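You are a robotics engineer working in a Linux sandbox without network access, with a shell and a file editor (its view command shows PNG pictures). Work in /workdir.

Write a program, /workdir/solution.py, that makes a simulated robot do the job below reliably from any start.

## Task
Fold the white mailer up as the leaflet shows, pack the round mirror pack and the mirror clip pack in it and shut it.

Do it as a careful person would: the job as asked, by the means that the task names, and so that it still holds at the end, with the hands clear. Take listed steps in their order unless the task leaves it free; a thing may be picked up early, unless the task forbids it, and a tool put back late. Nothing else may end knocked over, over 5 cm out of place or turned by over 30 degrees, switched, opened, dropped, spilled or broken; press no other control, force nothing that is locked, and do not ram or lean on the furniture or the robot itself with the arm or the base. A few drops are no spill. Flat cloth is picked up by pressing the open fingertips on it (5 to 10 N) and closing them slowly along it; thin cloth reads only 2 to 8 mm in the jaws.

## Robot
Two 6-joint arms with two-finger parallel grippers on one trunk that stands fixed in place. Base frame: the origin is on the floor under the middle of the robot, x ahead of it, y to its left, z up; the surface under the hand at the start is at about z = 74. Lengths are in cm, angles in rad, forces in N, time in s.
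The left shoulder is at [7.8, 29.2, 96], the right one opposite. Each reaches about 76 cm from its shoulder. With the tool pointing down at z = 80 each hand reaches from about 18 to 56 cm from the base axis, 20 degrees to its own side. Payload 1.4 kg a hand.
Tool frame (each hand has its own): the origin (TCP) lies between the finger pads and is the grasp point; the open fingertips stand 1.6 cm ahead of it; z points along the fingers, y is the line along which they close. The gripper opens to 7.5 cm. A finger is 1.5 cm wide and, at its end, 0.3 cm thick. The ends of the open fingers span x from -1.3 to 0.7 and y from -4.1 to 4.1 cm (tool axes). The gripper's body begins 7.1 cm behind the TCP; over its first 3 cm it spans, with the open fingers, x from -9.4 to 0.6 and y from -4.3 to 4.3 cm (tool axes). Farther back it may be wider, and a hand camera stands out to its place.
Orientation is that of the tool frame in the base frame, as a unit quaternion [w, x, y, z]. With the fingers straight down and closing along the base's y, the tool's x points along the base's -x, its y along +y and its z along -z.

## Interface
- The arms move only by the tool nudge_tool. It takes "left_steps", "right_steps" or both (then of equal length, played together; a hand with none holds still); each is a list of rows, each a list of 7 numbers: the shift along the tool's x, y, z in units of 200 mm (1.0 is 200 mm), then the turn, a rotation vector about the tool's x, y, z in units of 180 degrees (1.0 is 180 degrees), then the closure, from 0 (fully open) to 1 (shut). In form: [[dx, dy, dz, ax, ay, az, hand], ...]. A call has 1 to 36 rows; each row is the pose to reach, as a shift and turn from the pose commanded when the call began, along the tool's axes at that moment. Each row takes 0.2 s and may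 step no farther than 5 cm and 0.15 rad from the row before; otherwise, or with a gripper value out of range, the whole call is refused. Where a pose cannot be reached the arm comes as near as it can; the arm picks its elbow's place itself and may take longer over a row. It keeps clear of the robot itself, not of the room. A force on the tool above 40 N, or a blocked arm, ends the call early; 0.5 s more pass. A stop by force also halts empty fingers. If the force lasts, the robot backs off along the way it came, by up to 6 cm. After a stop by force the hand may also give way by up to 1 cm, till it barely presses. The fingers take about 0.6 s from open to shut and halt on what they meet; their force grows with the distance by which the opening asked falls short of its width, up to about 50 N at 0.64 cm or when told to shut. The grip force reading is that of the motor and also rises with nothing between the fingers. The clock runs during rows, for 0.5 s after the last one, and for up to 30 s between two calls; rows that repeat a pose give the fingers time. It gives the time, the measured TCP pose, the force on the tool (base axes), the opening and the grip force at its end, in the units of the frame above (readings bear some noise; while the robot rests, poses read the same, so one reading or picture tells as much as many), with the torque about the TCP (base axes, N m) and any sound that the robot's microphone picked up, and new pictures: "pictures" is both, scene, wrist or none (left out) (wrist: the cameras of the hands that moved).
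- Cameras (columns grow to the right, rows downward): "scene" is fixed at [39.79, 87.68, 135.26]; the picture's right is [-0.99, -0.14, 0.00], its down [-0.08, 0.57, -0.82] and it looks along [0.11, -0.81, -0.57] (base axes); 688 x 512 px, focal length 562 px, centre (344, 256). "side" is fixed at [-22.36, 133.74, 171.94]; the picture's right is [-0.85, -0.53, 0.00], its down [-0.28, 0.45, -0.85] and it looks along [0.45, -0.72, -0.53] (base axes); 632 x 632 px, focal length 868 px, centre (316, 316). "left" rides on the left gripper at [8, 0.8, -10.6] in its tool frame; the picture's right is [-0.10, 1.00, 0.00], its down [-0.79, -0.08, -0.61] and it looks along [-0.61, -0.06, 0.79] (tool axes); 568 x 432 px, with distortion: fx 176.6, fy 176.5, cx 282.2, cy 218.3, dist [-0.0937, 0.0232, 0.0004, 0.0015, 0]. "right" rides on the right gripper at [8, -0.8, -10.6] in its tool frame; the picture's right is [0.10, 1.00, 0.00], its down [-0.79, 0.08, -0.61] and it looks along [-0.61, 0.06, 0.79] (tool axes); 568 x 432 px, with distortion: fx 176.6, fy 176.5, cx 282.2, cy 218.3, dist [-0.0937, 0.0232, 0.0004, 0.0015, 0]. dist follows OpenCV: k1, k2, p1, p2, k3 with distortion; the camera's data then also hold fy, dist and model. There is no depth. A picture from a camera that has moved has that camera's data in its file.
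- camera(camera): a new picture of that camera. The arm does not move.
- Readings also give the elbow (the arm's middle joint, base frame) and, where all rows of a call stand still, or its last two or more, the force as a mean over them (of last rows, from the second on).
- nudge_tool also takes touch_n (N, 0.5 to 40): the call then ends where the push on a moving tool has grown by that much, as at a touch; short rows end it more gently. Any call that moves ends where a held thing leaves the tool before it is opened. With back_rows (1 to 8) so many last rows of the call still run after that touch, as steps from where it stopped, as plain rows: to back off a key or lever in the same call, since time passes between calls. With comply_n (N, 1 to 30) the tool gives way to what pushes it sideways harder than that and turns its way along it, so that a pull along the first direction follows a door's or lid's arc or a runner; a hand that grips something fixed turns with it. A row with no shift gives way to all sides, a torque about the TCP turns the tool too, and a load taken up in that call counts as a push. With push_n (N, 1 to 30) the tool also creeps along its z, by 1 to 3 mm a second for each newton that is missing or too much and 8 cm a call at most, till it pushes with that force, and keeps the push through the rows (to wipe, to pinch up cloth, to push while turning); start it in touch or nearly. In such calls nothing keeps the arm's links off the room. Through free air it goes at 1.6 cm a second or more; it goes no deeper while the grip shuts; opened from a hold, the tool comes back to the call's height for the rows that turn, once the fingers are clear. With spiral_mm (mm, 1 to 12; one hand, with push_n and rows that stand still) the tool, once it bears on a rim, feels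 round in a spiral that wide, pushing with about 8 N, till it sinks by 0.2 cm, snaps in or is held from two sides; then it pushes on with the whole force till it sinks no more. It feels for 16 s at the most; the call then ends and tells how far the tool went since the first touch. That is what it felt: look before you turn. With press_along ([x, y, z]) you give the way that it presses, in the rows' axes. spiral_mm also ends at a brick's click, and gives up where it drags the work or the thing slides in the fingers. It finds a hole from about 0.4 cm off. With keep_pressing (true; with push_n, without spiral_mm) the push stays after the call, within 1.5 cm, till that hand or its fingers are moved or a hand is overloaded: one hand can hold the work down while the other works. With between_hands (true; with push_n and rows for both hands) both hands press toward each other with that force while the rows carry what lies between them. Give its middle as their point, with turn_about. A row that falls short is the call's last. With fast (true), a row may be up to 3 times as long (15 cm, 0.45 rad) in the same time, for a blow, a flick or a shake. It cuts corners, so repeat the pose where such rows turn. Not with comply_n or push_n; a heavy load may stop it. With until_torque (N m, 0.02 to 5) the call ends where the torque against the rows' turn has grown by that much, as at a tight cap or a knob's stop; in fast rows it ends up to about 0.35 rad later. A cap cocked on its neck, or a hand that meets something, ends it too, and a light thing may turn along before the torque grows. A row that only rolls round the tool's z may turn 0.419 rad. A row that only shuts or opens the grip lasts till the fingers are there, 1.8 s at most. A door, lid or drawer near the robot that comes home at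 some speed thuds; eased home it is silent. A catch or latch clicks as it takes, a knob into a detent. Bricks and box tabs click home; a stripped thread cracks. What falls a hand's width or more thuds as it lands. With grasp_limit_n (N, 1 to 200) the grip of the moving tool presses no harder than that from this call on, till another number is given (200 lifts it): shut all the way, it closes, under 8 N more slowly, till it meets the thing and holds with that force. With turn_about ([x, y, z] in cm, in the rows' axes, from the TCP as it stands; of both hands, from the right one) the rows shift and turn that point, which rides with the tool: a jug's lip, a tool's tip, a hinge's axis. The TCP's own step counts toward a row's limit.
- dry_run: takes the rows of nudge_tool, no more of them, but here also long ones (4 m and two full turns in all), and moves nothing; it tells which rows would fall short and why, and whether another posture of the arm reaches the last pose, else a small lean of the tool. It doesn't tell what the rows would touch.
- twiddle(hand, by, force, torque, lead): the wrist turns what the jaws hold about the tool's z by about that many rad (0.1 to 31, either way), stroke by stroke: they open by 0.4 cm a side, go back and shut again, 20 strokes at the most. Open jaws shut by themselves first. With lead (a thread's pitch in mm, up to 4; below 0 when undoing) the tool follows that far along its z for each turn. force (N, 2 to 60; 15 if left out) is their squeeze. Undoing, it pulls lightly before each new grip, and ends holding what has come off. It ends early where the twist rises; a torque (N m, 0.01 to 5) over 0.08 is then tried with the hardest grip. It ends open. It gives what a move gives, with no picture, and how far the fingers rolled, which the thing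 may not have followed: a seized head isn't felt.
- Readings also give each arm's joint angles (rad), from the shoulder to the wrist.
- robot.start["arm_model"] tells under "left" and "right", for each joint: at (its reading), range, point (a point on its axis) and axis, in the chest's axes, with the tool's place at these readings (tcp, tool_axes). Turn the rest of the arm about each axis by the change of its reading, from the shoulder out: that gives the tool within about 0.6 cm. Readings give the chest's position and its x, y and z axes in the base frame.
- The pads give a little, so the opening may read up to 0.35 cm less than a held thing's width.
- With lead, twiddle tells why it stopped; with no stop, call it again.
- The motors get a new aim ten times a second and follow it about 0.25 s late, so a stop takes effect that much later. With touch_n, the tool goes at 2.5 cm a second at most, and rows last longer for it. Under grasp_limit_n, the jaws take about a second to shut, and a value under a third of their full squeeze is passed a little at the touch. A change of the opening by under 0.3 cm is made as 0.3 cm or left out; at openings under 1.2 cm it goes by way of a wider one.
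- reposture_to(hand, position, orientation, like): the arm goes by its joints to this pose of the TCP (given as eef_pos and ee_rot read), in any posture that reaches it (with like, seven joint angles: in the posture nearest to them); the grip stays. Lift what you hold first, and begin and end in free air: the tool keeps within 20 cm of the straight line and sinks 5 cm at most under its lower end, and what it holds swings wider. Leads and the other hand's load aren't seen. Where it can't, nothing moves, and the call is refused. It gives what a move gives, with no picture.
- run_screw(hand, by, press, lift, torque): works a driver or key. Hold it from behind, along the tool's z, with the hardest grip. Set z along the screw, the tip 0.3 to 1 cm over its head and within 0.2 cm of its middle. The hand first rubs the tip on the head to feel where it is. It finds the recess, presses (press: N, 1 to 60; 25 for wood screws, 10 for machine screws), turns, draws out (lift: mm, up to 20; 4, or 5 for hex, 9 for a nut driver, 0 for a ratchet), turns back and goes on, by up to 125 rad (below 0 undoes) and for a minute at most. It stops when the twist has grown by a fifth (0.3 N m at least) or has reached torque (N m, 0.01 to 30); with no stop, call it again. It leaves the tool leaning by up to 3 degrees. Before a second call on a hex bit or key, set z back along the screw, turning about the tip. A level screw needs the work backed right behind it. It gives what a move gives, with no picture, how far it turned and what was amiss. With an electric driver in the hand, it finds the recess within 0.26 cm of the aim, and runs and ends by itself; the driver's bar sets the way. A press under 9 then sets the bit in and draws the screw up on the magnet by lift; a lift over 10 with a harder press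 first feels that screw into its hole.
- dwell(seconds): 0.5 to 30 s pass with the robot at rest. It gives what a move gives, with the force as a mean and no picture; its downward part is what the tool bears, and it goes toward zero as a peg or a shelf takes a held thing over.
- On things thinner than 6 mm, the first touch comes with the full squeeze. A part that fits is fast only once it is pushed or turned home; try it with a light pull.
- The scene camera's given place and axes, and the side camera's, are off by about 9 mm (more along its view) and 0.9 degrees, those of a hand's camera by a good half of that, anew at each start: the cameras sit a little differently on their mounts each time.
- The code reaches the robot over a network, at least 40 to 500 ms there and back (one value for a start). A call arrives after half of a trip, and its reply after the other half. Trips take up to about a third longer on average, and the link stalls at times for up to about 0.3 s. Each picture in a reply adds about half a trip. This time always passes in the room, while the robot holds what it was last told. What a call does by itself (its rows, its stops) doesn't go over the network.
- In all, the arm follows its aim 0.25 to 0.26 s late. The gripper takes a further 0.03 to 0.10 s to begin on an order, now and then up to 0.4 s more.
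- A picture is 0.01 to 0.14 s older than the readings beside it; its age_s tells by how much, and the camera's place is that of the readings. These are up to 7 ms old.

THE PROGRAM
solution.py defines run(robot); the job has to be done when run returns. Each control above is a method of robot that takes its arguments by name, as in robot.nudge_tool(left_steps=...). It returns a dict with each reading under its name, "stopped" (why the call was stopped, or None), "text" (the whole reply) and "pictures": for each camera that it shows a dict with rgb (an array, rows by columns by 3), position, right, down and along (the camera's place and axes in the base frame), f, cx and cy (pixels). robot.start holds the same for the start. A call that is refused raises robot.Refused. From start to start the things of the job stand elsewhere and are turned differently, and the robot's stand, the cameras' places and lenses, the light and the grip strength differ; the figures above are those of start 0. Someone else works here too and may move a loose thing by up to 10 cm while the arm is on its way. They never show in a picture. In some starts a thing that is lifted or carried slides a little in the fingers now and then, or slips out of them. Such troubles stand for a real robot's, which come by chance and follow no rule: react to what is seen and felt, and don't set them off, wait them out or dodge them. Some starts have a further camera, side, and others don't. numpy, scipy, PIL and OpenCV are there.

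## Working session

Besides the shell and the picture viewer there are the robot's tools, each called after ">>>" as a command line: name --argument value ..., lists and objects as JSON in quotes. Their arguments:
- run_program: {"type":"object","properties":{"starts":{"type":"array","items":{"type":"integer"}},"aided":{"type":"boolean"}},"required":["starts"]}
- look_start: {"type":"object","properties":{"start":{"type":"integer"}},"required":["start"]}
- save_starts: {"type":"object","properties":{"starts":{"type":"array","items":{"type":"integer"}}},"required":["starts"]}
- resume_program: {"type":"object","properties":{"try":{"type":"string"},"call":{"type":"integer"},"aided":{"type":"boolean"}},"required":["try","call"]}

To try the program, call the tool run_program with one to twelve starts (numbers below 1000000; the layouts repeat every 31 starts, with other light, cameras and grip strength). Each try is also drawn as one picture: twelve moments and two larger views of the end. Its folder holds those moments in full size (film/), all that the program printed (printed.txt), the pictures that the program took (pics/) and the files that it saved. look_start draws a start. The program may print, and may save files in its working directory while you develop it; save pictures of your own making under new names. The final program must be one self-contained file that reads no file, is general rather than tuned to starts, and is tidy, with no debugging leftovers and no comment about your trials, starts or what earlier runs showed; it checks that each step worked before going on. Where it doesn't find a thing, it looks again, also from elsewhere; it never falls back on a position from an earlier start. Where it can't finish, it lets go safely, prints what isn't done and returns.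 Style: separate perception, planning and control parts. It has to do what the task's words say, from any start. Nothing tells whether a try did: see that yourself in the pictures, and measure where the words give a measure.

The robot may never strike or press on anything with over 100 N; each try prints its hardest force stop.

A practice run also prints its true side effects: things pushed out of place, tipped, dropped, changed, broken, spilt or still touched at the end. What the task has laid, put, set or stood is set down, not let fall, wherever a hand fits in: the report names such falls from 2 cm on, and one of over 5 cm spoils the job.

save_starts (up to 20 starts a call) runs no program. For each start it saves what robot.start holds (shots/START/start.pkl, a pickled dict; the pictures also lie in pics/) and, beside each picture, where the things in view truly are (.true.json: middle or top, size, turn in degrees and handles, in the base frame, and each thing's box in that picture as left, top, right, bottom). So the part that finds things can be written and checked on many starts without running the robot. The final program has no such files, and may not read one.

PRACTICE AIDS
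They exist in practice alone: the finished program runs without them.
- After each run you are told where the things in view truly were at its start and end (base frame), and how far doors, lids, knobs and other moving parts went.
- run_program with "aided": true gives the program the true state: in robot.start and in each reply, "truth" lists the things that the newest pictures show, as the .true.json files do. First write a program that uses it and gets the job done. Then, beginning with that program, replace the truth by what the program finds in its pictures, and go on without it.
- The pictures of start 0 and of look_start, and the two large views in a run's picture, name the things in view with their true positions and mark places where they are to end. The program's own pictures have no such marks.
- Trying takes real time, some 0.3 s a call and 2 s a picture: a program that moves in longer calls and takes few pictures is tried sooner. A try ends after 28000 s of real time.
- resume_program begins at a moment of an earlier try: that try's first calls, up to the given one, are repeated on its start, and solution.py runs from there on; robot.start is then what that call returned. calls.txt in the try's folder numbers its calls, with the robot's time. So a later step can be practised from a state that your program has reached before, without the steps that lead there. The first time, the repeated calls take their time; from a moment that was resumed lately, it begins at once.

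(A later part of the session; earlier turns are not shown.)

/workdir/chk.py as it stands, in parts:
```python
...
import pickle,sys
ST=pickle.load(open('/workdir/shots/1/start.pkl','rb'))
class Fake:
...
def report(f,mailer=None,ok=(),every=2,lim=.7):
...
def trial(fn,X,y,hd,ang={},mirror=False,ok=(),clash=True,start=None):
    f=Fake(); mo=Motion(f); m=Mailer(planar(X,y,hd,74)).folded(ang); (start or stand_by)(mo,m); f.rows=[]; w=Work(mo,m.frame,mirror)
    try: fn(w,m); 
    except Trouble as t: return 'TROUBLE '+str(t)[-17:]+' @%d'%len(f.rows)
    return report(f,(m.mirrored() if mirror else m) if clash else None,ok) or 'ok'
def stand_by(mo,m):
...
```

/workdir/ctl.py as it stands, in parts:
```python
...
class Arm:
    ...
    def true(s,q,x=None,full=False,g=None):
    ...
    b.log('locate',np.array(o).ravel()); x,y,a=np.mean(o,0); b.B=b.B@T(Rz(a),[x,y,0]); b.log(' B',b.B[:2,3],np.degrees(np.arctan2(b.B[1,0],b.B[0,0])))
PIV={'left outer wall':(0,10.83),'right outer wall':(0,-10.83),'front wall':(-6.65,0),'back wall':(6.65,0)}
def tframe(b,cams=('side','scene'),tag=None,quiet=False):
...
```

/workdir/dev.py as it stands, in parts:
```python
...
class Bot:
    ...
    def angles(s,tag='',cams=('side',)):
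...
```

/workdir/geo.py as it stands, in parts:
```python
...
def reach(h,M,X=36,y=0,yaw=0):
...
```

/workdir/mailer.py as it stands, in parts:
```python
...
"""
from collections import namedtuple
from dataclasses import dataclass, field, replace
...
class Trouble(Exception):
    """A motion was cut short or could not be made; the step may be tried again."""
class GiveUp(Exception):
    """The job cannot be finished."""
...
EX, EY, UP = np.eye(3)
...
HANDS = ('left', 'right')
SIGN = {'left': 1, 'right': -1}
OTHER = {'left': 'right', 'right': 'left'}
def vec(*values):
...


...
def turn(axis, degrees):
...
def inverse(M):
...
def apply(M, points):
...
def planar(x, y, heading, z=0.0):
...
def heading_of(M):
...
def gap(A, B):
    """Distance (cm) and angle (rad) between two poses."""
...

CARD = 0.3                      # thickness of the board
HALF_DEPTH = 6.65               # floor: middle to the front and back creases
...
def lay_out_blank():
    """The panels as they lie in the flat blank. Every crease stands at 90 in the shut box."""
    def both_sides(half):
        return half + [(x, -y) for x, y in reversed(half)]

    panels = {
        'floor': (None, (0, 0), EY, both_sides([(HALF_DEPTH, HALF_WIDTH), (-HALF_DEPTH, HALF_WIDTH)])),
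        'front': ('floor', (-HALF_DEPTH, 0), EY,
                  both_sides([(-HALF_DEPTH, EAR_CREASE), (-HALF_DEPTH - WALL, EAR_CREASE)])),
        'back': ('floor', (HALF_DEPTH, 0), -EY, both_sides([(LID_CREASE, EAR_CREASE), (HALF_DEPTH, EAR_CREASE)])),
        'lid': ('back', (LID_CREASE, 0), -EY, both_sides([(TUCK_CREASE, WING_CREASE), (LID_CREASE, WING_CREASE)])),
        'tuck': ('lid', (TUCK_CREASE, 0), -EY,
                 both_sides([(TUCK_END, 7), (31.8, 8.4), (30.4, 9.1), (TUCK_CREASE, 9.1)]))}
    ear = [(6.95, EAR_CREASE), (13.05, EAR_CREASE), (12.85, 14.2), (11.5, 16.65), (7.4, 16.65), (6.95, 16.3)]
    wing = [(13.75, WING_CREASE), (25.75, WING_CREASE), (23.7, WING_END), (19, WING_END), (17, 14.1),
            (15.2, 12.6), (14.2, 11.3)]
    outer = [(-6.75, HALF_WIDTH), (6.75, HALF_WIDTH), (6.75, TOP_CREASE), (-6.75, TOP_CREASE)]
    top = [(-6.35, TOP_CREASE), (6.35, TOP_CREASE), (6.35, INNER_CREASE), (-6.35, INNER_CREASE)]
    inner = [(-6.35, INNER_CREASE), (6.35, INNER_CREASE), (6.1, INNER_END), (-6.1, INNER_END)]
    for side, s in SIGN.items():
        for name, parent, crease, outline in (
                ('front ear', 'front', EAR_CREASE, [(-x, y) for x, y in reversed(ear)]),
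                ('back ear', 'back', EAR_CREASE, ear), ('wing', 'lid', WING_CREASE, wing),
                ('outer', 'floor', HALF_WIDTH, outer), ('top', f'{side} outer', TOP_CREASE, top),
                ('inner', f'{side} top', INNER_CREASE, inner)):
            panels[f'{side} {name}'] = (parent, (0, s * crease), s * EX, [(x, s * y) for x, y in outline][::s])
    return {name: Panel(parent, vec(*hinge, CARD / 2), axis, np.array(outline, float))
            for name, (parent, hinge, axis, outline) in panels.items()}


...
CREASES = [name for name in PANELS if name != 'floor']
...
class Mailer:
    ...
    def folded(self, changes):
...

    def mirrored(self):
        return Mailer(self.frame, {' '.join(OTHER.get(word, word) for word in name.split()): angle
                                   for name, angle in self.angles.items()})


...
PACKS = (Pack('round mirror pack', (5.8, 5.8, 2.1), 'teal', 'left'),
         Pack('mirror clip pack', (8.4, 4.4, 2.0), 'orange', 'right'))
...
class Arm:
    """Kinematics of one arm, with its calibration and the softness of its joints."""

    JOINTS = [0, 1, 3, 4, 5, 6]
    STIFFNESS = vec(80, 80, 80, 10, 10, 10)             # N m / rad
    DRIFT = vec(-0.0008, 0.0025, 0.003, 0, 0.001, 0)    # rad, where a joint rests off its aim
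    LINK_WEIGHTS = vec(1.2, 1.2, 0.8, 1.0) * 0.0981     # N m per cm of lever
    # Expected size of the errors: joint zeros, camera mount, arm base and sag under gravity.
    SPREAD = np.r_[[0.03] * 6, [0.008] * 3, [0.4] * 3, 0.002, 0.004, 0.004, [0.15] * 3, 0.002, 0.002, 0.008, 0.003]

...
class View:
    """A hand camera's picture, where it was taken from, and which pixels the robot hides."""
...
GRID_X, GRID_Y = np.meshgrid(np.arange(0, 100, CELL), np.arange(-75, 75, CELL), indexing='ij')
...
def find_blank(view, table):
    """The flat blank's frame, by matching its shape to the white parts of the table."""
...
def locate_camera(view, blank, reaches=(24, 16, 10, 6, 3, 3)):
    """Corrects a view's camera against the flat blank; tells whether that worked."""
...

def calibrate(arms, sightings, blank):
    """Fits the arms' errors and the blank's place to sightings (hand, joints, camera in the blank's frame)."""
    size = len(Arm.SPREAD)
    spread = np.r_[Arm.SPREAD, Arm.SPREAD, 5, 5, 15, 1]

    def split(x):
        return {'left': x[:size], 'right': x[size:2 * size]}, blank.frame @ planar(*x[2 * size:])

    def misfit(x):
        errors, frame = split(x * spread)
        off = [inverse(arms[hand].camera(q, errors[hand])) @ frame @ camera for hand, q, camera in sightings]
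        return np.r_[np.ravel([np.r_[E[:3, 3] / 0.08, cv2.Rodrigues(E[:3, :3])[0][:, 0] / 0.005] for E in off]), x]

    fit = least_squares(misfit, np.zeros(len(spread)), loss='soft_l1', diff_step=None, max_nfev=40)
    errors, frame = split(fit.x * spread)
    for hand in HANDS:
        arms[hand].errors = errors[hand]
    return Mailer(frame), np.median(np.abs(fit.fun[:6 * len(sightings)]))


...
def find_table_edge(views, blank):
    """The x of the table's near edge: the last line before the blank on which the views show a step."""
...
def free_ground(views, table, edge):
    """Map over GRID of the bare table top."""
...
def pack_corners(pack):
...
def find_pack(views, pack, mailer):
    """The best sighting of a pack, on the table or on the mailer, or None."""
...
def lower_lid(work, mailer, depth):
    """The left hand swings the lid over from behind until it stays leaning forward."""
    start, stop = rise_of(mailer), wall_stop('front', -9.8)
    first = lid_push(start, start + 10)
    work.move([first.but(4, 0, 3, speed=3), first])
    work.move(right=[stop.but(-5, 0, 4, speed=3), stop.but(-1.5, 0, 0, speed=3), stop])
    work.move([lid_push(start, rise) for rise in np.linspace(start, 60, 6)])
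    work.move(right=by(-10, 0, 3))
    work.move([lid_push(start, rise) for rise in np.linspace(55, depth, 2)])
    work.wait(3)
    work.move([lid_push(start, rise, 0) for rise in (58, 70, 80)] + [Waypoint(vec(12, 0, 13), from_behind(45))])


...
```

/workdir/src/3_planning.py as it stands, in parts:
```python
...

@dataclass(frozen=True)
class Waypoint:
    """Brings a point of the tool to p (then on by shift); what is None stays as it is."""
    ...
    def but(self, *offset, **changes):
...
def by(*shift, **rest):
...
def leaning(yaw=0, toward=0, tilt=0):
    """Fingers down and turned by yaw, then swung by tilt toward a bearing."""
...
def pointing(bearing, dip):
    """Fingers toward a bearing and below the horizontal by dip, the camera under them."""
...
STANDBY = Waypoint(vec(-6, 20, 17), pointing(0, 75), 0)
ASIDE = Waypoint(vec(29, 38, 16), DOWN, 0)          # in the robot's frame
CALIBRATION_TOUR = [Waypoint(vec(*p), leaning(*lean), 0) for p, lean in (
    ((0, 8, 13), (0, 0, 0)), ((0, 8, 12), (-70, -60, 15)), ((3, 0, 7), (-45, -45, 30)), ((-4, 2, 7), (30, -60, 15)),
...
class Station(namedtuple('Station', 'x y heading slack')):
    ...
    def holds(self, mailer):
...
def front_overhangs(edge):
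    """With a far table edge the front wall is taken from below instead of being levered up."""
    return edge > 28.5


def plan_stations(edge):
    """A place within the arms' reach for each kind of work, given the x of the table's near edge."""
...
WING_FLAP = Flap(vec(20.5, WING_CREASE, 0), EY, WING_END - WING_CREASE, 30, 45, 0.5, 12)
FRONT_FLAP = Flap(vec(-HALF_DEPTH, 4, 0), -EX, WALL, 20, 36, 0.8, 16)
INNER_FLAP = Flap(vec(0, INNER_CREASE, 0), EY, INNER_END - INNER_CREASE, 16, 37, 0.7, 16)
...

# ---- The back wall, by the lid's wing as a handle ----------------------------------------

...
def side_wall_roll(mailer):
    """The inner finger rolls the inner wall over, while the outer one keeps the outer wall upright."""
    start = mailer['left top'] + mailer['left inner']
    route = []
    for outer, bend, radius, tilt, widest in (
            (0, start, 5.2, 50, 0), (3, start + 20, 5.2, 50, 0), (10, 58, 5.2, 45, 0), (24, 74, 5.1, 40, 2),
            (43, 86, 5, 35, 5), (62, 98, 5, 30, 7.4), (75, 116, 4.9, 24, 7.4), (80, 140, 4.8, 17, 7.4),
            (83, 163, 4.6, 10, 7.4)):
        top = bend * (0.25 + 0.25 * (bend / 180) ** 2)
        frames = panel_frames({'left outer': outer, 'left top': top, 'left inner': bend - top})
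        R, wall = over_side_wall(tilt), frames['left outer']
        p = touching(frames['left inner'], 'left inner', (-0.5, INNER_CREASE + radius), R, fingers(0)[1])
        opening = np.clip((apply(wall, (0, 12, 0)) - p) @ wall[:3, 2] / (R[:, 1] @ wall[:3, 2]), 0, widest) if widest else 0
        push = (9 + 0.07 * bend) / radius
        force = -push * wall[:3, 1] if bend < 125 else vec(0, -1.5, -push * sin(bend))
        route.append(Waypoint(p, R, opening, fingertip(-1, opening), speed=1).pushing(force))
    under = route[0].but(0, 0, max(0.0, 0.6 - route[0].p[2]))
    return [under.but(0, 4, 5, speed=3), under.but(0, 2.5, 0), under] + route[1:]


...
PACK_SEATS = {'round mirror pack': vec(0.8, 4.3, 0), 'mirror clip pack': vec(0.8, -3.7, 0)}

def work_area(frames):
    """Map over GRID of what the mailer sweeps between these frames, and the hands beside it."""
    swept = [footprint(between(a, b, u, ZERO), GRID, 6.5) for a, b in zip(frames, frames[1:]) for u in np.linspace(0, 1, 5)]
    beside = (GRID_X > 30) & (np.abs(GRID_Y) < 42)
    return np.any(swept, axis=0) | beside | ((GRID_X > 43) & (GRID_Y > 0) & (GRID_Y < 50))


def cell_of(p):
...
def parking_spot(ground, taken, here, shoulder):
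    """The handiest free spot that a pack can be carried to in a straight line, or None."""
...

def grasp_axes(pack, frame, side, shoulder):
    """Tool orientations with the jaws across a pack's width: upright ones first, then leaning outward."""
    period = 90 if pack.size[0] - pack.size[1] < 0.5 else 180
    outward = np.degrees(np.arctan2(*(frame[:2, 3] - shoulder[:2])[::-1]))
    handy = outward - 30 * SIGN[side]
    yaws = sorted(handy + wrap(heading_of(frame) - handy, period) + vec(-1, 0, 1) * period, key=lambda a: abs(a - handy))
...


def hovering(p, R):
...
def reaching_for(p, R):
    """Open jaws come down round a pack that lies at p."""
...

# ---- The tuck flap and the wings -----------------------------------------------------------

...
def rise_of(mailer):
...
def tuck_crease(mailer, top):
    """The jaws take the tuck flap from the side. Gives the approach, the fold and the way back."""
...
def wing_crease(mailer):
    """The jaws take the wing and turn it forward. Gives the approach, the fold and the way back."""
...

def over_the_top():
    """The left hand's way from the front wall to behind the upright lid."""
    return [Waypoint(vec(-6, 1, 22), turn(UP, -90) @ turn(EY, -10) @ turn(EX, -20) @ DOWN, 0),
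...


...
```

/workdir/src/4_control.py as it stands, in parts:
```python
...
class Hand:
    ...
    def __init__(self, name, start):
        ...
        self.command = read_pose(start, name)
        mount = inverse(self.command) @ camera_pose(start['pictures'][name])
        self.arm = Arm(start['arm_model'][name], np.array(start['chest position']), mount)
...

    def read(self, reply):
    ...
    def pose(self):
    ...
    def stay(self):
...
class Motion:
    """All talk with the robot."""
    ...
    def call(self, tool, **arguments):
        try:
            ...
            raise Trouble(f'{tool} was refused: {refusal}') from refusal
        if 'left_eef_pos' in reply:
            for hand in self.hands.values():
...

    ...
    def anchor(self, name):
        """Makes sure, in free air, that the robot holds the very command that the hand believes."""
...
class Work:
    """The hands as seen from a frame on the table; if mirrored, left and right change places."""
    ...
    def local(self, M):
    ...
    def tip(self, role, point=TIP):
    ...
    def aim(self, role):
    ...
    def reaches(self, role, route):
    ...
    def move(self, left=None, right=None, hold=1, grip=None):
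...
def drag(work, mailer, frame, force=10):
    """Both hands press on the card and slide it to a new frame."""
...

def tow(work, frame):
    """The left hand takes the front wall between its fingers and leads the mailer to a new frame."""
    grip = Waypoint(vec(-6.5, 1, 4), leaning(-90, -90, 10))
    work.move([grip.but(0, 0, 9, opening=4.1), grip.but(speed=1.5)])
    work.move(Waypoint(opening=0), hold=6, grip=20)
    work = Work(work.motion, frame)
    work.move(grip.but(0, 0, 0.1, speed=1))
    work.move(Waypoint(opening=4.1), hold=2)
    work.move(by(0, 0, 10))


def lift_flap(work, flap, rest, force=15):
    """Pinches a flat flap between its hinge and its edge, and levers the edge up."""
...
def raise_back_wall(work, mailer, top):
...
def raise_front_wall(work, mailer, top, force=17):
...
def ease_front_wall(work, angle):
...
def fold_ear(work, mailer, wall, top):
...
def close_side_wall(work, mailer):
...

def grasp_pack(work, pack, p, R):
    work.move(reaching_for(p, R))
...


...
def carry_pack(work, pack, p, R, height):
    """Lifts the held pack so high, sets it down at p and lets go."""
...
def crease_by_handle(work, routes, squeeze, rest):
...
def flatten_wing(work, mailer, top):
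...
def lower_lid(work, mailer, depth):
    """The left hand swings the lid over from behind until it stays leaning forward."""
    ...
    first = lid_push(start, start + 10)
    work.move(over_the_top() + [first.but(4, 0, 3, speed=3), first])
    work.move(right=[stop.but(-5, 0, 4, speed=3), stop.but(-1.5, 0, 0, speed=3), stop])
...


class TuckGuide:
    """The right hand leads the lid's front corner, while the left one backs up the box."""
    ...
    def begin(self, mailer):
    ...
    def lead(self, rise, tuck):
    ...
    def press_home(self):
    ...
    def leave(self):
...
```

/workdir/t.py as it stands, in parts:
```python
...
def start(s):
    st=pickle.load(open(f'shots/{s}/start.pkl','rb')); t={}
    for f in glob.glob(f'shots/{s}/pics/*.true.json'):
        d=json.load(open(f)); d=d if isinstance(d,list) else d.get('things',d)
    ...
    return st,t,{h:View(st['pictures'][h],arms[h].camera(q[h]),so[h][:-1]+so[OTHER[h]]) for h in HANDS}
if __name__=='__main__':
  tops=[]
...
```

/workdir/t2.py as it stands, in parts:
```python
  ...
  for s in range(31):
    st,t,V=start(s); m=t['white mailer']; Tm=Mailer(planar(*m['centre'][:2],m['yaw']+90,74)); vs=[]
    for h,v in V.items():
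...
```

```bash
cd /workdir; python3 - <<'E'
p='src/4_control.py'; s=open(p).read()
s=s.replace('''def tow(work, frame):
    """The left hand takes the front wall between its fingers and leads the mailer to a new frame."""
    grip = Waypoint(vec(-6.5, 1, 4), leaning(-90, -90, 10))
    work.move([grip.but(0, 0, 9, opening=4.1), grip.but(speed=1.5)])
    work.move(Waypoint(opening=0), hold=6, grip=20)
    work = Work(work.motion, frame)
    work.move(grip.but(0, 0, 0.1, speed=1))
    work.move(Waypoint(opening=4.1), hold=2)
    work.move(by(0, 0, 10))
''','''def tow(work, frame):
    """The left hand takes the front wall between its fingers and leads the mailer to a new frame."""
    grip = Waypoint(vec(-6.5, 1, 4), leaning(-90, -90, 10))
    if sideways(work.frame):
        work.move(over_the_top()[::-1])
    work.move([grip.but(0, 0, 9, opening=4.1), grip.but(speed=1.5)])
    work.move(Waypoint(opening=0), hold=6, grip=20)
    work = Work(work.motion, frame)
    work.move(grip.but(0, 0, 0.1, speed=1))
    work.move(Waypoint(opening=4.1), hold=2)
    work.move([by(0, 0, 10)] + over_the_top() * sideways(frame))
''').replace("work.move(over_the_top() + [first.but(4, 0, 3, speed=3), first])","work.move([first.but(4, 0, 3, speed=3), first])")
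s+='''

def shut_lid(work, mailer, tuck_is_in):
    guide = TuckGuide(work)
    guide.begin(mailer)
    for rise, tuck in ((54, 58), (44, 62), (37, 72), (36, 86), (36, 100), (36, 112), (36, 114)):
        guide.lead(rise, tuck)
        tuck_is_in()
    for rise, tuck in ((28, 114), (21, 110)):
        guide.lead(rise, tuck)
        tuck_is_in()
    guide.press_home()
    guide.leave()
'''
open(p,'w').write(s)
p='src/3_planning.py'; s=open(p).read()
s=s.replace('''def over_the_top():''','''def sideways(frame):
    return bool(heading_of(frame) > 50)


def over_the_top():''')
open(p,'w').write(s)
p='src/1_models.py'; s=open(p).read()
s=s.replace('''    def mirrored(self):
        return Mailer(self.frame, {' '.join(OTHER.get(word, word) for word in name.split()): angle
                                   for name, angle in self.angles.items()})
''','''    def for_side(self, side):
        """The mailer as a routine for the left side has to see it to work on this side."""
        return Mailer(self.frame, for_side(self.angles, side))
''').replace('''@dataclass
class Mailer:''','''def for_side(angles, side):
    swap = OTHER if side == 'right' else {}
    return {' '.join(swap.get(word, word) for word in name.split()): angle for name, angle in angles.items()}


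@dataclass
class Mailer:''').replace('''CARD = 0.3 ''','''TABLE = 74.0                    # rough height of the table; the calibration refines it
CARD = 0.3 ''')
open(p,'w').write(s)
p='src/2_perception.py'; s=open(p).read()
s=s.replace('''def calibrate(arms''','''def sight_blank(view, guess=None):
    """The camera's pose in the flat blank's frame, or None."""
    camera = view.camera
    for search in [False] * (guess is not None) + [True]:
        blank = find_blank(view, TABLE) if search else guess
        found, view.camera = inverse(blank.frame) @ view.camera if locate_camera(view, blank) else None, camera
        if found is not None:
            return found
    return None


def track(views, mailer, outcome):
    return mailer.folded(outcome)


def calibrate(arms''').replace('''        found, view.camera = inverse(blank.frame) @ view.camera if locate_camera(view, blank) else None, camera
        if found is not None:
            return found
''','''        found = locate_camera(view, blank)
        located, view.camera = view.camera, camera
        if found:
            return inverse(blank.frame) @ located
''')
open(p,'w').write(s)
E
sed -i 's/m.mirrored() if mirror else m/m.for_side("right") if mirror else m/' chk.py
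cat > src/5_job.py <<'E'


# ======================================================================================
# The job
# ======================================================================================

# A skill gets the hands, the mailer as its side sees it and the number of earlier tries.
# The outcome gives the angles at which the creases are expected to come to rest.
Step = namedtuple('Step', 'name station side skill outcome')
MOST_TRIES = 4


def is_closed(mailer):
    """Whether the left side wall stands, with its inner wall rolled down."""
    return mailer['left outer'] > 78 and mailer['left top'] + mailer['left inner'] > 160


def wall_steps(mailer, edge):
    if mailer['back'] < 10 and mailer['left wing'] < 11:
        yield Step('lifting a wing', 'back', 'left', lambda w, m, n: lift_flap(w, WING_FLAP, 3 + 5 * n), {'left wing': 16})
    if mailer['back'] < 77:
        yield Step('raising the back wall', 'back', 'left', lambda w, m, n: raise_back_wall(w, m, 158),
                   {'back': 83, 'lid': -27, 'left wing': 15, 'left back ear': -41, 'right back ear': -41})
    if mailer['front'] < 7 and not front_overhangs(edge):
        yield Step('lifting the front wall', 'front', 'left', lambda w, m, n: lift_flap(w, FRONT_FLAP, 10 + 5 * n), {'front': 11})
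    if mailer['front'] < 79:
        yield Step('raising the front wall', 'front' if front_overhangs(edge) else 'sweep', 'left',
                   lambda w, m, n: raise_front_wall(w, m, 158), {'front': 90, 'left front ear': -42, 'right front ear': -42})
    if mailer['front'] > 89:
        yield Step('easing the front wall', 'tray', 'left', lambda w, m, n: ease_front_wall(w, 79 - 3 * n), {'front': 84})


def tray_steps(mailer, edge):
    """The steps still needed to make a tray of the blank, in the leaflet's order."""
    open_sides = [side for side in HANDS if not is_closed(mailer.for_side(side))]
    if len(open_sides) == 2:
        yield from wall_steps(mailer, edge)
    for side in open_sides:
        for wall in ('front', 'back'):
            if mailer[f'{side} {wall} ear'] < 72:
                yield Step(f'folding the {side} {wall} ear', 'tray', side,
                           lambda w, m, n, wall=wall: fold_ear(w, m, wall, 135 + 4 * n), {f'left {wall} ear': 84})
    for side in open_sides:
        if sum(mailer[f'{side} {panel}'] for panel in ('outer', 'top', 'inner')) < 8:
            yield Step(f'lifting the {side} wall', 'tray', side, lambda w, m, n: lift_flap(w, INNER_FLAP, 5 + 5 * n),
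                       {'left inner': 13})
        yield Step(f'closing the {side} wall', 'tray', side, lambda w, m, n: close_side_wall(w, m),
                   {'front': 89, 'back': 89, **{f'left {panel}': 90 for panel in ('outer', 'top', 'inner', 'front ear', 'back ear')}})


def lid_steps(mailer, tuck_is_in):
    """The steps still needed to shut the packed tray."""
    if rise_of(mailer) < 6:
        return
    for side in HANDS:
        if mailer[f'{side} wing'] < 42:
            yield Step(f'creasing the {side} wing', 'lid flaps', side,
                       lambda w, m, n: crease_by_handle(w, wing_crease(m), 12, 4), {'left wing': 57, 'lid': -20})
        if mailer[f'{side} wing'] < 88:
            yield Step(f'folding the {side} wing', 'lid flaps', side,
                       lambda w, m, n: flatten_wing(w, m, 172 + 2 * n), {'left wing': 97, 'lid': -17})
    if mailer['tuck'] < 42:
        yield Step('creasing the tuck flap', 'tuck', 'left',
                   lambda w, m, n: crease_by_handle(w, tuck_crease(m, 92), 40, 20), {'tuck': 54})
    if rise_of(mailer) > 82:
        yield Step('lowering the lid', 'shut', 'left', lambda w, m, n: lower_lid(w, m, 47 - 6 * n), {'lid': 16, 'back': 91})
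    yield Step('shutting the lid', 'shut', 'left', lambda w, m, n: shut_lid(w, m, tuck_is_in),
               {'lid': 91, 'back': 91, 'tuck': 89})


class Job:
    def __init__(self, robot):
        self.motion = Motion(robot)
        self.first_views = [self.motion.view(name, robot.start['pictures'][name]) for name in HANDS]
        self.table, self.edge, self.mailer = TABLE, 0, None
        self.packs = {}                 # where each pack was last seen
        self.tries = Counter()
        self.stages = [('finding the mailer', self.survey), ('making room', self.make_room),
                       ('folding the tray', self.fold_tray), ('packing', self.pack), ('shutting the lid', self.shut)]

    def run(self):
        try:
            while self.stages:
                self.stages[0][1]()
                self.stages.pop(0)
            print('The mailer is folded, packed and shut.')
        except (GiveUp, Trouble) as reason:
            print(f'Gave up ({reason}). Not done: {", ".join(name for name, _ in self.stages)}.')
            self.back_out()

    # ---- Moving about and looking ----------------------------------------------------------

    def on_table(self, side='left'):
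        return Work(self.motion, planar(0, 0, 0, self.table), side == 'right')

    def at_mailer(self, side='left'):
        return Work(self.motion, self.mailer.frame, side == 'right')

    def stand_by(self):
        x, y = np.clip(self.mailer.frame[:2, 3], (34, -8), (44, 8))
        work = Work(self.motion, planar(x, y, 0, self.table))
        work.move(STANDBY, STANDBY.but(0, -2 * STANDBY.p[1], 0), hold=2)

    def back_out(self):
        """Lets go of the card, draws the hands straight back and lifts them."""
        for name, hand in self.motion.hands.items():
            work = self.on_table(name)
            hand.stay()
            try:
                work.move(Waypoint(opening=max(hand.opening, 3) if hand.opening > 0.1 else 0), hold=3)
                if work.tip('left')[2] < 15 or work.aim('left')[2, 2] > -0.7:
                    work.move(by(*(-7 * work.aim('left')[:3, 2]), speed=1.5))
                work.move(by(0, 0, max(0.1, 15 - work.tip('left')[2])))
                self.motion.anchor(name)
            except Trouble as trouble:
                print(f'The {name} hand could not back out: {trouble}')

    def attempt(self, name, action):
        """Runs an action, counts the try, and backs out of it if it goes wrong."""
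        if self.tries[name] >= MOST_TRIES:
            raise GiveUp(f'{name} failed {MOST_TRIES} times')
        self.tries[name] += 1
        try:
            action()
        except Trouble as trouble:
            print(f'Trouble with {name}: {trouble}')
            self.back_out()

    def look(self, outcome=None):
        self.stand_by()
        self.mailer = track([self.motion.view(name) for name in HANDS], self.mailer, outcome or {})

    # ---- Finding the mailer --------------------------------------------------------------------

    def survey(self):
        views = self.first_views
        for _ in range(3):
            self.on_table().move(ASIDE, ASIDE.but(0, -2 * ASIDE.p[1], 0))
            blank = guess_blank(views)
            if blank is not None:
                self.mailer, misfit = calibrate({name: hand.arm for name, hand in self.motion.hands.items()},
                                                self.calibration_tour(blank), blank)
                if misfit < 2:
                    self.table = self.mailer.frame[2, 3]
                    self.edge = find_table_edge([view for view in views if locate_camera(view, self.mailer)], self.mailer)
                    return
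            self.on_table().move(STANDBY.but(36, -6, 6), STANDBY.but(36, -34, 6))
            views = [self.motion.view(name) for name in HANDS]
        raise GiveUp('the flat mailer was not found')

    def calibration_tour(self, blank):
        """Each hand looks at the flat blank from several poses."""
        sightings = []
        centre = planar(*np.clip(blank.frame[:2, 3], (36, -2), (39, 5)), 0, self.table)
        for name, hand in self.motion.hands.items():
            work = Work(self.motion, centre, name == 'right')
            for waypoint in CALIBRATION_TOUR:
                if work.reaches('left', [waypoint]):
                    work.move(waypoint, hold=3)
                    camera = sight_blank(self.motion.view(name), blank)
                    if camera is not None:
                        sightings.append((name, hand.q, camera))
            self.on_table(name).move(ASIDE)
        return sightings

    # ---- The packs -----------------------------------------------------------------------------

    def side_for(self, pack):
        y = self.packs[pack][1, 3]
        return 'left' if y > 8 else 'right' if y < -8 else pack.hand

    def see_pack(self, pack, views):
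        sighting = find_pack(views, pack, self.mailer)
        if sighting is not None:
            self.packs[pack] = sighting.frame
        return sighting is not None

    def search_pack(self, pack):
        for side in (pack.hand, OTHER[pack.hand]):
            for waypoint in SEARCH_TOUR:
                self.on_table(side).move(waypoint, hold=2)
                found = self.see_pack(pack, [self.motion.view(side)])
                if found:
                    break
            self.on_table(side).move(ASIDE)
            if found:
                return
        raise GiveUp(f'the {pack.name} was not found')

    def take(self, pack):
        """Hovers over a pack until it is seen where it was expected, and grasps it.

        Gives the side, the pack's yaw as the jaws hold it and the tool's axes, as that side sees them."""
        for _ in range(4):
            side = self.side_for(pack)
            work, before = self.on_table(side), self.packs[pack]
            p, yaw, R = choose_grasp(work, pack, before)
            work.move([hovering(p, R).but(0, 0, 5), hovering(p, R)], hold=2)
            if not self.see_pack(pack, [self.motion.view(side)]):
                work.move(by(0, 0, 6))
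                self.search_pack(pack)
            elif gap(before, self.packs[pack])[0] < 1.5:
                p, yaw, R = choose_grasp(work, pack, self.packs[pack])
                work.move(hovering(p, R))
                grasp_pack(work, pack, p, R)
                return side, yaw, R
        raise Trouble(f'the {pack.name} keeps moving')

    def carry(self, pack, goal, height):
        """Brings a pack to a frame, with the hand's camera turned to its own side, and looks at it there."""
        side, yaw, R = self.take(pack)
        work = self.on_table(side)
        seat = work.local(goal)
        carry_pack(work, pack, seat[:3, 3], turn(UP, heading_of(seat) - 90 - yaw) @ R, height)
        self.packs[pack] = goal
        seen = self.see_pack(pack, [self.motion.view(side)])
        work.move([by(0, 0, 5), ASIDE])
        if not seen:
            self.search_pack(pack)

    def park(self, pack, taken):
        side = self.side_for(pack)
        self.on_table(side).move(ASIDE, hold=2)
        ground = free_ground([self.motion.view(side)], self.table, self.edge)
        spot = parking_spot(ground, taken, self.packs[pack][:2, 3], self.motion.hands[side].arm.points[1])
        if spot is None:
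            raise GiveUp(f'there is no free place for the {pack.name}')
        self.carry(pack, planar(*spot, 60 * SIGN[side], self.table), 2)

    def make_room(self):
        """Moves the packs out of the area in which the mailer will be folded."""
        stations = plan_stations(self.edge)
        taken = work_area([self.mailer.frame] + [stations[name].frame(self.table) for name in ('back', 'front', 'tray')])
        wider = cv2.dilate(taken.astype(np.uint8), np.ones((7, 7), np.uint8)) > 0
        for pack in PACKS:
            self.search_pack(pack)
            while taken[cell_of(self.packs[pack][:2, 3])]:
                self.attempt(f'moving the {pack.name} aside', lambda: self.park(pack, wider))

    def pack(self):
        for pack in PACKS:
            self.search_pack(pack)
            while not is_packed(pack, self.packs[pack], self.mailer):
                self.look()
                self.bring_to('tray')
                self.on_table(OTHER[self.side_for(pack)]).move(ASIDE)
                seat = self.mailer.frame @ pose(p=PACK_SEATS[pack.name] + CARD * UP)
                self.attempt(f'packing the {pack.name}', lambda: self.carry(pack, seat, 10))

    # ---- The mailer ----------------------------------------------------------------------------

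    def bring_to(self, name):
        station = plan_stations(self.edge)[name]
        frame = station.frame(self.table)
        while not station.holds(self.mailer):
            if self.mailer['front'] > 60:
                self.on_table('right').move(ASIDE)
                self.attempt(f'moving the mailer for {name}', lambda: tow(self.at_mailer(), frame))
            else:
                self.attempt(f'moving the mailer for {name}', lambda: drag(self.at_mailer(), self.mailer, frame))
            self.mailer = Mailer(frame, self.mailer.angles)
            self.look()
        self.tries[f'moving the mailer for {name}'] = 0

    def work_through(self, steps):
        """Does the first step that the mailer's state calls for and looks again, until none is left."""
        self.look()
        while (step := next(steps(), None)) is not None:
            self.bring_to(step.station)
            again = self.tries[step.name]
            self.attempt(step.name, lambda: step.skill(self.at_mailer(step.side), self.mailer.for_side(step.side), again))
            self.look(for_side(step.outcome, step.side))

    def fold_tray(self):
        self.work_through(lambda: tray_steps(self.mailer, self.edge))

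    def tuck_is_in(self):
        return True

    def shut(self):
        self.work_through(lambda: lid_steps(self.mailer, self.tuck_is_in))


def run(robot):
    Job(robot).run()
E
python3 - <<'E'
p='/workdir/src/1_models.py'; s=open(p).read()
s=s.replace("from collections import namedtuple","from collections import Counter, namedtuple"); open(p,'w').write(s)
p='/workdir/src/2_perception.py'; s=open(p).read()
s=s.replace('''def track(views''','''def guess_blank(views):
    """The flat blank's place as far as the uncalibrated cameras tell it, or None."""
    for view in views:
        camera = sight_blank(view)
        if camera is not None:
            frame = view.camera @ inverse(camera)
            return Mailer(planar(*frame[:2, 3], heading_of(frame), TABLE))
    return None


def track(views'''); open(p,'w').write(s)
p='/workdir/src/3_planning.py'; s=open(p).read()
s=s.replace('''CALIBRATION_TOUR =''','''SEARCH_TOUR = [ASIDE] + [Waypoint(vec(*p), pointing(bearing, dip), 0) for p, bearing, dip in (
    ((34, 18, 16), -20, 85), ((36, 45, 14), 40, 80), ((44, 34, 16), 0, 70), ((24, 45, 16), 70, 90))]
CALIBRATION_TOUR =''')
s=s.replace('''def work_area(frames):''','''def is_packed(pack, frame, mailer):
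    """Whether a pack lies on the tray's floor, clear of the wings' way and of the strip behind the front wall."""
    x, y, _ = apply(inverse(mailer.frame) @ frame, pack_corners(pack)).T
    return x.min() > -3.1 and x.max() < HALF_DEPTH and np.abs(y).max() < 9.1


def work_area(frames):''')
open(p,'w').write(s)
p='/workdir/src/4_control.py'; s=open(p).read()
s=s.replace('''def grasp_pack(''','''def choose_grasp(work, pack, frame):
    """The pack's place, its yaw as the jaws will hold it, and the tool's axes, within the arm's reach."""
    frame, shoulder = work.local(frame), work.local(pose(p=work.hands['left'].arm.points[1]))[:3, 3]
    p = frame[:3, 3]
    beyond = 1.5 * (p - shoulder) * (1, 1, 0) / np.linalg.norm((p - shoulder)[:2])
    for yaw, R in grasp_axes(pack, frame, shoulder):
        if work.reaches('left', [hovering(p + beyond + 5 * UP, R), *reaching_for(p + beyond, R)]):
            return p, yaw, R
    raise GiveUp(f'the {pack.name} lies out of reach')


def grasp_pack(''')
open(p,'w').write(s)
p='/workdir/src/3_planning.py'; s=open(p).read()
s=s.replace("def grasp_axes(pack, frame, side, shoulder):","def grasp_axes(pack, frame, shoulder):").replace("handy = outward - 30 * SIGN[side]","handy = outward - 30")
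open(p,'w').write(s)
E
cat > harness.py <<'E'
"""dev harness: logs, truth override, dataset, resume"""
import sys; sys.path.insert(0,'/workdir')
import mailer as M
from mailer import *
import pickle,time,traceback,builtins
NAMES={'front wall':'front','back wall':'back','lid':'lid','tuck flap':'tuck'}
for s_ in HANDS:
    for a,b in (('front ear','front ear'),('back ear','back ear'),('lid wing','wing'),('outer wall','outer'),('wall top','top'),('inner wall','inner')): NAMES[f'{s_} {a}']=f'{s_} {b}'
PIV={'left outer':(0,10.83),'right outer':(0,-10.83),'front':(-6.65,0),'back':(6.65,0)}
SH={c:''.join(w[0] for w in c.split()) for c in CREASES}; SH.update({'left top':'lt','right top':'rt','tuck':'tk'})
def show(m): return '(%.1f %.1f %.1f) '%(*m.frame[:2,3],heading_of(m.frame))+' '.join(f'{SH[c]}={m[c]:.0f}' for c in CREASES if abs(m[c])>1.5 and not (c[-3:] in('ear','top','ter','ner') and 86<m[c]<94))
class Rec:
    def __init__(s,robot): s.robot=robot; s.start=robot.start; s.Refused=robot.Refused; s.n=0; s.truth={}; s.pics={}; s.last=robot.start; s.seen(robot.start); s.f=open('log.txt','w')
    def log(s,*a):
        np.set_printoptions(precision=2,suppress=True,linewidth=200); s.f.write(f'[{s.n} {s.last["t"]:.0f}] '+' '.join(map(str,a))+'\n'); s.f.flush()
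    def seen(s,r):
        for x in r.get('truth') or []: s.truth[NAMES.get(x['name'].replace('white mailer ',''),x['name'])]=x
        s.pics.update(r.get('pictures') or {})
    def __getattr__(s,k):
        if k.startswith('__'): raise AttributeError(k)
        def f(**a):
            s.n+=1
            try: r=getattr(s.robot,k)(**a)
            except s.Refused as e: s.log('REFUSED',k,e); raise
            if 't' in r and 'left_eef_pos' in r: s.last=r
            s.seen(r)
            for l in r['text'].splitlines():
                if l.startswith('heard') or 'reach' in l or 'left the' in l: s.log('  !',l[:200])
            if r.get('stopped'): s.log('  STOP',r['stopped'][:200])
            return r
        return f
class Dev(Job):
    use_truth=False; stop_at=None; cams=('side','scene')
    def __init__(s,robot,state=None,**opt):
        s.rec=Rec(robot); s.aided=bool(robot.start.get('truth')); s.true=None; s.k=0; s.__dict__.update(opt); M.print=lambda *a:(s.rec.log('PRINT',*a),builtins.print(*a))
        if state is None: super().__init__(s.rec)
        else:
            d=pickle.load(open(state,'rb')); s.motion=Motion.__new__(Motion); s.motion.__dict__.update(d.pop('motion')); s.motion.robot=s.rec; s.rec.n=d.pop('n'); st=d.pop('stages'); s.__dict__.update(d); s.stages=[(a,getattr(s,b)) for a,b in st]
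        s.log=s.rec.log
    def mark(s,tag=''):
        d={k:v for k,v in s.__dict__.items() if k not in('rec','log','first_views','motion','stages','use_truth','stop_at','aided','cams')}; d['motion']={k:v for k,v in s.motion.__dict__.items() if k!='robot'}
        d['stages']=[(a,b.__name__) for a,b in s.stages]; d['n']=s.rec.n; pickle.dump(d,open(f'm{s.rec.n}.pkl','wb'))
    def truth(s,cams=None):
        if not s.aided: return None
        for c in (s.cams if cams is None else cams):
            if c in s.rec.start['pictures'] or c=='scene' or s.__dict__.get('has_side'): s.rec.camera(camera=c)
        t=s.rec.truth; m=t.get('white mailer'); old=s.true
        if m is None: return old
        A=[(0,0)]+[v for k,v in PIV.items() if k in t]; P=[m['centre'][:2]]+[t[k]['pivot'][:2] for k in PIV if k in t]; a=np.radians(m['yaw']+90); A=np.array(A); P=np.array(P)
        if len(A)>2: a0=A-A.mean(0); p0=P-P.mean(0); a=np.arctan2((a0[:,0]*p0[:,1]-a0[:,1]*p0[:,0]).sum(),(a0*p0).sum())
        a=np.degrees(a); c=P.mean(0)-turn(UP,a)[:2,:2]@A.mean(0); ang={c_:(t[c_]['now'] if c_ in t else old[c_] if old else 0.) for c_ in CREASES}
        s.true=Mailer(planar(*c,a,74),ang); s.tilt=m['tilt']; s.fresh=[c_ for c_ in CREASES if c_ in t]; return s.true
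    def record(s,kind,views,**extra):
        s.k+=1; V=[dict(picture={**v.picture,'rgb':cv2.imencode('.png',v.picture['rgb'])[1]},camera=v.camera.copy(),solids=v.solids) for v in views]
        pickle.dump(dict(kind=kind,views=V,true=s.true,fresh=getattr(s,'fresh',[]),mailer=s.mailer,**extra),open(f'{kind}{s.rec.n:04d}.pkl','wb'))
    def survey(s):
        s.has_side='side' in s.rec.start['pictures']; t0=time.time(); super().survey(); s.rec.truth={}; t=s.truth(); s.log('SURVEY',show(s.mailer),'z %.2f edge %.1f'%(s.table,s.edge),'true',t and show(t),'%.0fs'%(time.time()-t0)); s.mark()
    def observe(s,views,outcome):
        t=s.truth(); s.record('look',views,outcome=outcome); before=s.mailer; t0=time.time()
        if s.use_truth: s.mailer=Mailer(planar(*t.frame[:2,3],heading_of(t.frame),s.table)@pose(p=s.offset) if hasattr(s,'offset') else planar(*t.frame[:2,3],heading_of(t.frame),s.table),dict(t.angles))
        else:
            super().observe(views,outcome); s.log('  saw ',show(s.mailer),'%.1fs'%(time.time()-t0))
        if t: s.log('  true',show(t),'TILT %d'%s.tilt if s.tilt else '')
        s.mark()
    def look(s,*a,**k): s.rec.truth={}; super().look(*a,**k)
    def attempt(s,name,action):
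        if s.stop_at and s.stop_at in name: raise SystemExit
        s.log('==',name,s.tries[name] or ''); return super().attempt(name,action)
    def see_pack(s,pack,views):
        s.rec.truth.pop(pack.name,None) if False else None
        s.record('pack',views,pack=pack,truth=s.rec.truth.get(pack.name)); r=super().see_pack(pack,views); t=s.rec.truth.get(pack.name)
        s.log('  pack',pack.name[:6],*((s.packs[pack][:3,3],round(heading_of(s.packs[pack])%180)) if r else ('NOT SEEN',)),*(('true',t['centre'],t['yaw']%180,t['tilt']) if t else ())); return r
    def tuck_is_in(s):
        s.rec.truth={}; V=[s.motion.view(h) for h in HANDS]; t=s.truth(); s.record('tuck',V); s.log('   tuck',t and (round(rise_of(t)),round(t['tuck']))); return super().tuck_is_in()
_init=View.__init__
def init(s,picture,camera,solids): _init(s,picture,camera,solids); s.picture=picture; s.solids=solids
View.__init__=init
_cal=M.calibrate
def cal(arms,sightings,blank):
    r=_cal(arms,sightings,blank); M.print('calibration',len(sightings),'misfit %.2f'%r[1]); return r
M.calibrate=cal
def load(path):
    d=pickle.load(open(path,'rb')); d['V']=lambda: [View({**v['picture'],'rgb':cv2.imdecode(v['picture']['rgb'],1)},v['camera'].copy(),v['solids']) for v in d['views']]; return d
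def main(robot,state=None,**opt):
    j=Dev(robot,state,**opt)
    try: j.run()
    except SystemExit: pass
    except Exception: j.log(traceback.format_exc()); raise
    j.log('END')
E
python3 - <<'E'
p='/workdir/src/5_job.py'; s=open(p).read()
s=s.replace('''        self.mailer = track([self.motion.view(name) for name in HANDS], self.mailer, outcome or {})
''','''        self.observe([self.motion.view(name) for name in HANDS], outcome or {})

    def observe(self, views, outcome):
        self.mailer = track(views, self.mailer, outcome)
''')
open(p,'w').write(s)
E
./build.sh; python3 -c "import harness"; python3 -m pyflakes mailer.py 2>&1 | head
```

```text
python3.13: No module named pyflakes
```

```bash
cd /workdir; cat > t8.py <<'E'
from chk import *
import mailer as M, json, glob
from multiprocessing import Pool
def truth(s):
    t={}
    for f in glob.glob(f'shots/{s}/pics/*.true.json'):
        d=json.load(open(f)); d=d if isinstance(d,list) else d.get('things',d)
        for x in d: t[x['name']]=x
    return t
OK={'lifting a wing':('wing',),'raising the back':('left wing',),'front wall':('front',),'front ear':('front ear',),'back ear':('back ear',),'closing':('left','right'),'wing':('wing','lid'),'tuck':('tuck',),'lid':('lid','tuck','front','back'),'moving the mailer':('front',)}
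class FJ(Job):
    def __init__(s,n,edge,only):
        s.f=Fake(); s.f.camera=lambda camera:dict(text='',pictures=ST['pictures']); super().__init__(s.f); t=truth(n); m=t['white mailer']; s.mailer=Mailer(planar(*m['centre'][:2],m['yaw']+90,74)); s.edge=edge; s.out=[]
        s.packs={p:planar(*t[p.name]['centre'][:2],t[p.name]['yaw'],74) for p in PACKS}; s.only=only; s.name='start'; s.m0=s.mailer
    def flush(s,name):
        ok=sum([v for k,v in OK.items() if k in s.name],()); r=report(s.f,None if 'moving the mailer' in s.name else s.m0,ok,every=3) if s.f.rows else ''
        if r: s.out.append(f'{s.name}: {r}')
        s.f.rows=[]; s.name=name; s.m0=s.mailer
    def survey(s):
        M.sight_blank=lambda *a:None; s.on_table().move(ASIDE, ASIDE.but(0, -2 * ASIDE.p[1], 0)); s.calibration_tour(s.mailer)
    def observe(s,views,outcome): s.mailer=s.mailer.folded(outcome); s.flush('after '+s.name)
    def see_pack(s,pack,views): return True
    def attempt(s,name,action):
        if s.only and s.only in name: s.flush(name); raise SystemExit
        s.flush(name); s.tries[name]+=1
        try: action()
        except Trouble as t: s.out.append(f'{name}: TROUBLE {t} @{len(s.f.rows)}')
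        if s.tries[name]>2: raise SystemExit
M.check_hold=lambda *a:None
M.free_ground=lambda v,t,edge:(GRID_X>edge)&(GRID_X<edge+45)&(np.abs(GRID_Y)<66)
class NoView:
    def __init__(s,*a): pass
M.View=NoView
E=pickle.load(open('v/edges.pkl','rb')) if glob.glob('v/edges.pkl') else None
def job(a):
    j=FJ(a[0],E[a[0]],a[1])
    try: j.run()
    except SystemExit: pass
    j.flush(''); return a[0],E[a[0]],j.out
if __name__=='__main__':
    for n,e,o in Pool(2).imap(job,[(n,sys.argv[2] if len(sys.argv)>2 else None) for n in eval(sys.argv[1])]): print(n,'edge',e,*o,sep='\n   ' if len(o)>3 else ' | ')
E
cat > t9.py <<'E'
from t import *
from multiprocessing import Pool
def job(s):
    st,t,V=start(s); m=t['white mailer']; Tm=Mailer(planar(*m['centre'][:2],m['yaw']+90,74)); V=list(V.values()); g=guess_blank(V)
    d=inverse(Tm.frame)@g.frame; ok=[v for v in V if locate_camera(v,Tm)]
    return find_table_edge(ok,Tm),len(ok),np.round([*d[:2,3],heading_of(d)],1)
R=Pool(2).map(job,range(31)); print([(i,float(r[0]),r[1],*map(float,r[2])) for i,r in enumerate(R)]); pickle.dump([float(r[0]) for r in R],open('v/edges.pkl','wb'))
E
export OMP_NUM_THREADS=1; python3 t9.py; time python3 t8.py "[1]"
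```

```text
[(0, 27.5, 2, -1.1, 1.5, 0.8), (1, 22.5, 2, -0.6, 0.7, -1.2), (2, 17.5, 2, 1.8, -0.7, 0.9), (3, 22.5, 2, -1.6, -0.7, 0.5), (4, 22.5, 2, -2.1, 2.2, -4.3), (5, 17.5, 2, -0.4, 0.8, -0.1), (6, 0.0, 2, 0.1, -1.8, 3.2), (7, 17.5, 2, 0.1, -0.2, -1.9), (8, 27.0, 2, -0.9, 0.6, -0.4), (9, 22.0, 2, 3.0, -0.5, -1.9), (10, 16.0, 2, -0.7, -0.2, 0.5), (11, 17.5, 2, 0.2, 1.3, -0.1), (12, 22.5, 2, 0.5, 0.6, -1.9), (13, 27.0, 2, -0.1, 2.4, 0.5), (14, 22.5, 2, 2.1, -0.8, 4.5), (15, 17.5, 2, 0.4, -0.4, 1.9), (16, 17.5, 2, 0.6, -0.4, 1.9), (17, 27.0, 2, -0.0, 0.2, -0.5), (18, 17.5, 2, 1.6, 1.4, 2.8), (19, 27.0, 2, 0.9, -0.8, 1.3), (20, 17.5, 2, -1.0, 1.1, -0.3), (21, 22.5, 2, -0.6, 2.4, -1.6), (22, 16.0, 2, 0.9, 0.0, -0.6), (23, 22.5, 2, -0.5, 0.3, -0.4), (24, 22.5, 2, -1.3, -0.2, -1.3), (25, 0.0, 2, 0.9, -0.4, 1.3), (26, 22.5, 1, 0.5, -0.5, -1.8), (27, 17.5, 2, 0.1, -2.0, -5.4), (28, 17.0, 2, 1.4, 0.1, 0.3), (29, 27.5, 2, -1.0, -2.6, 1.6), (30, 31.5, 2, 1.5, -1.0, -0.9)]
1
   edge
   22.5
   moving the mailer for back: lplate=-2.1 rplate=-2.2
   raising the back wall: lJ3=2.1
   lifting the front wall: llink:lid=-1.6
   lifting the left wall: lbody:lfe=0.4 lf:lfe=0.0 lf:lbe=0.0
   lifting the right wall: rbody:lid=0.3 rbody:rfe=0.0 rf:rfe=0.0 rf:rbe=0.0 rbody:rwing=0.5
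   packing the round mirror pack: lf:back=0.3 lf:lid=0.3
   packing the mirror clip pack: rbody:lid=0.0 rlink:tuck=-0.8 rlink:lid=-0.9 rf:lid=0.7 rf:rinner=0.6
   packing the mirror clip pack: rbody:lid=0.0 rlink:tuck=-0.8 rlink:lid=-0.9 rf:lid=0.7 rf:rinner=0.6
real	0m16.193s
user	0m15.891s
sys	0m0.066s
```

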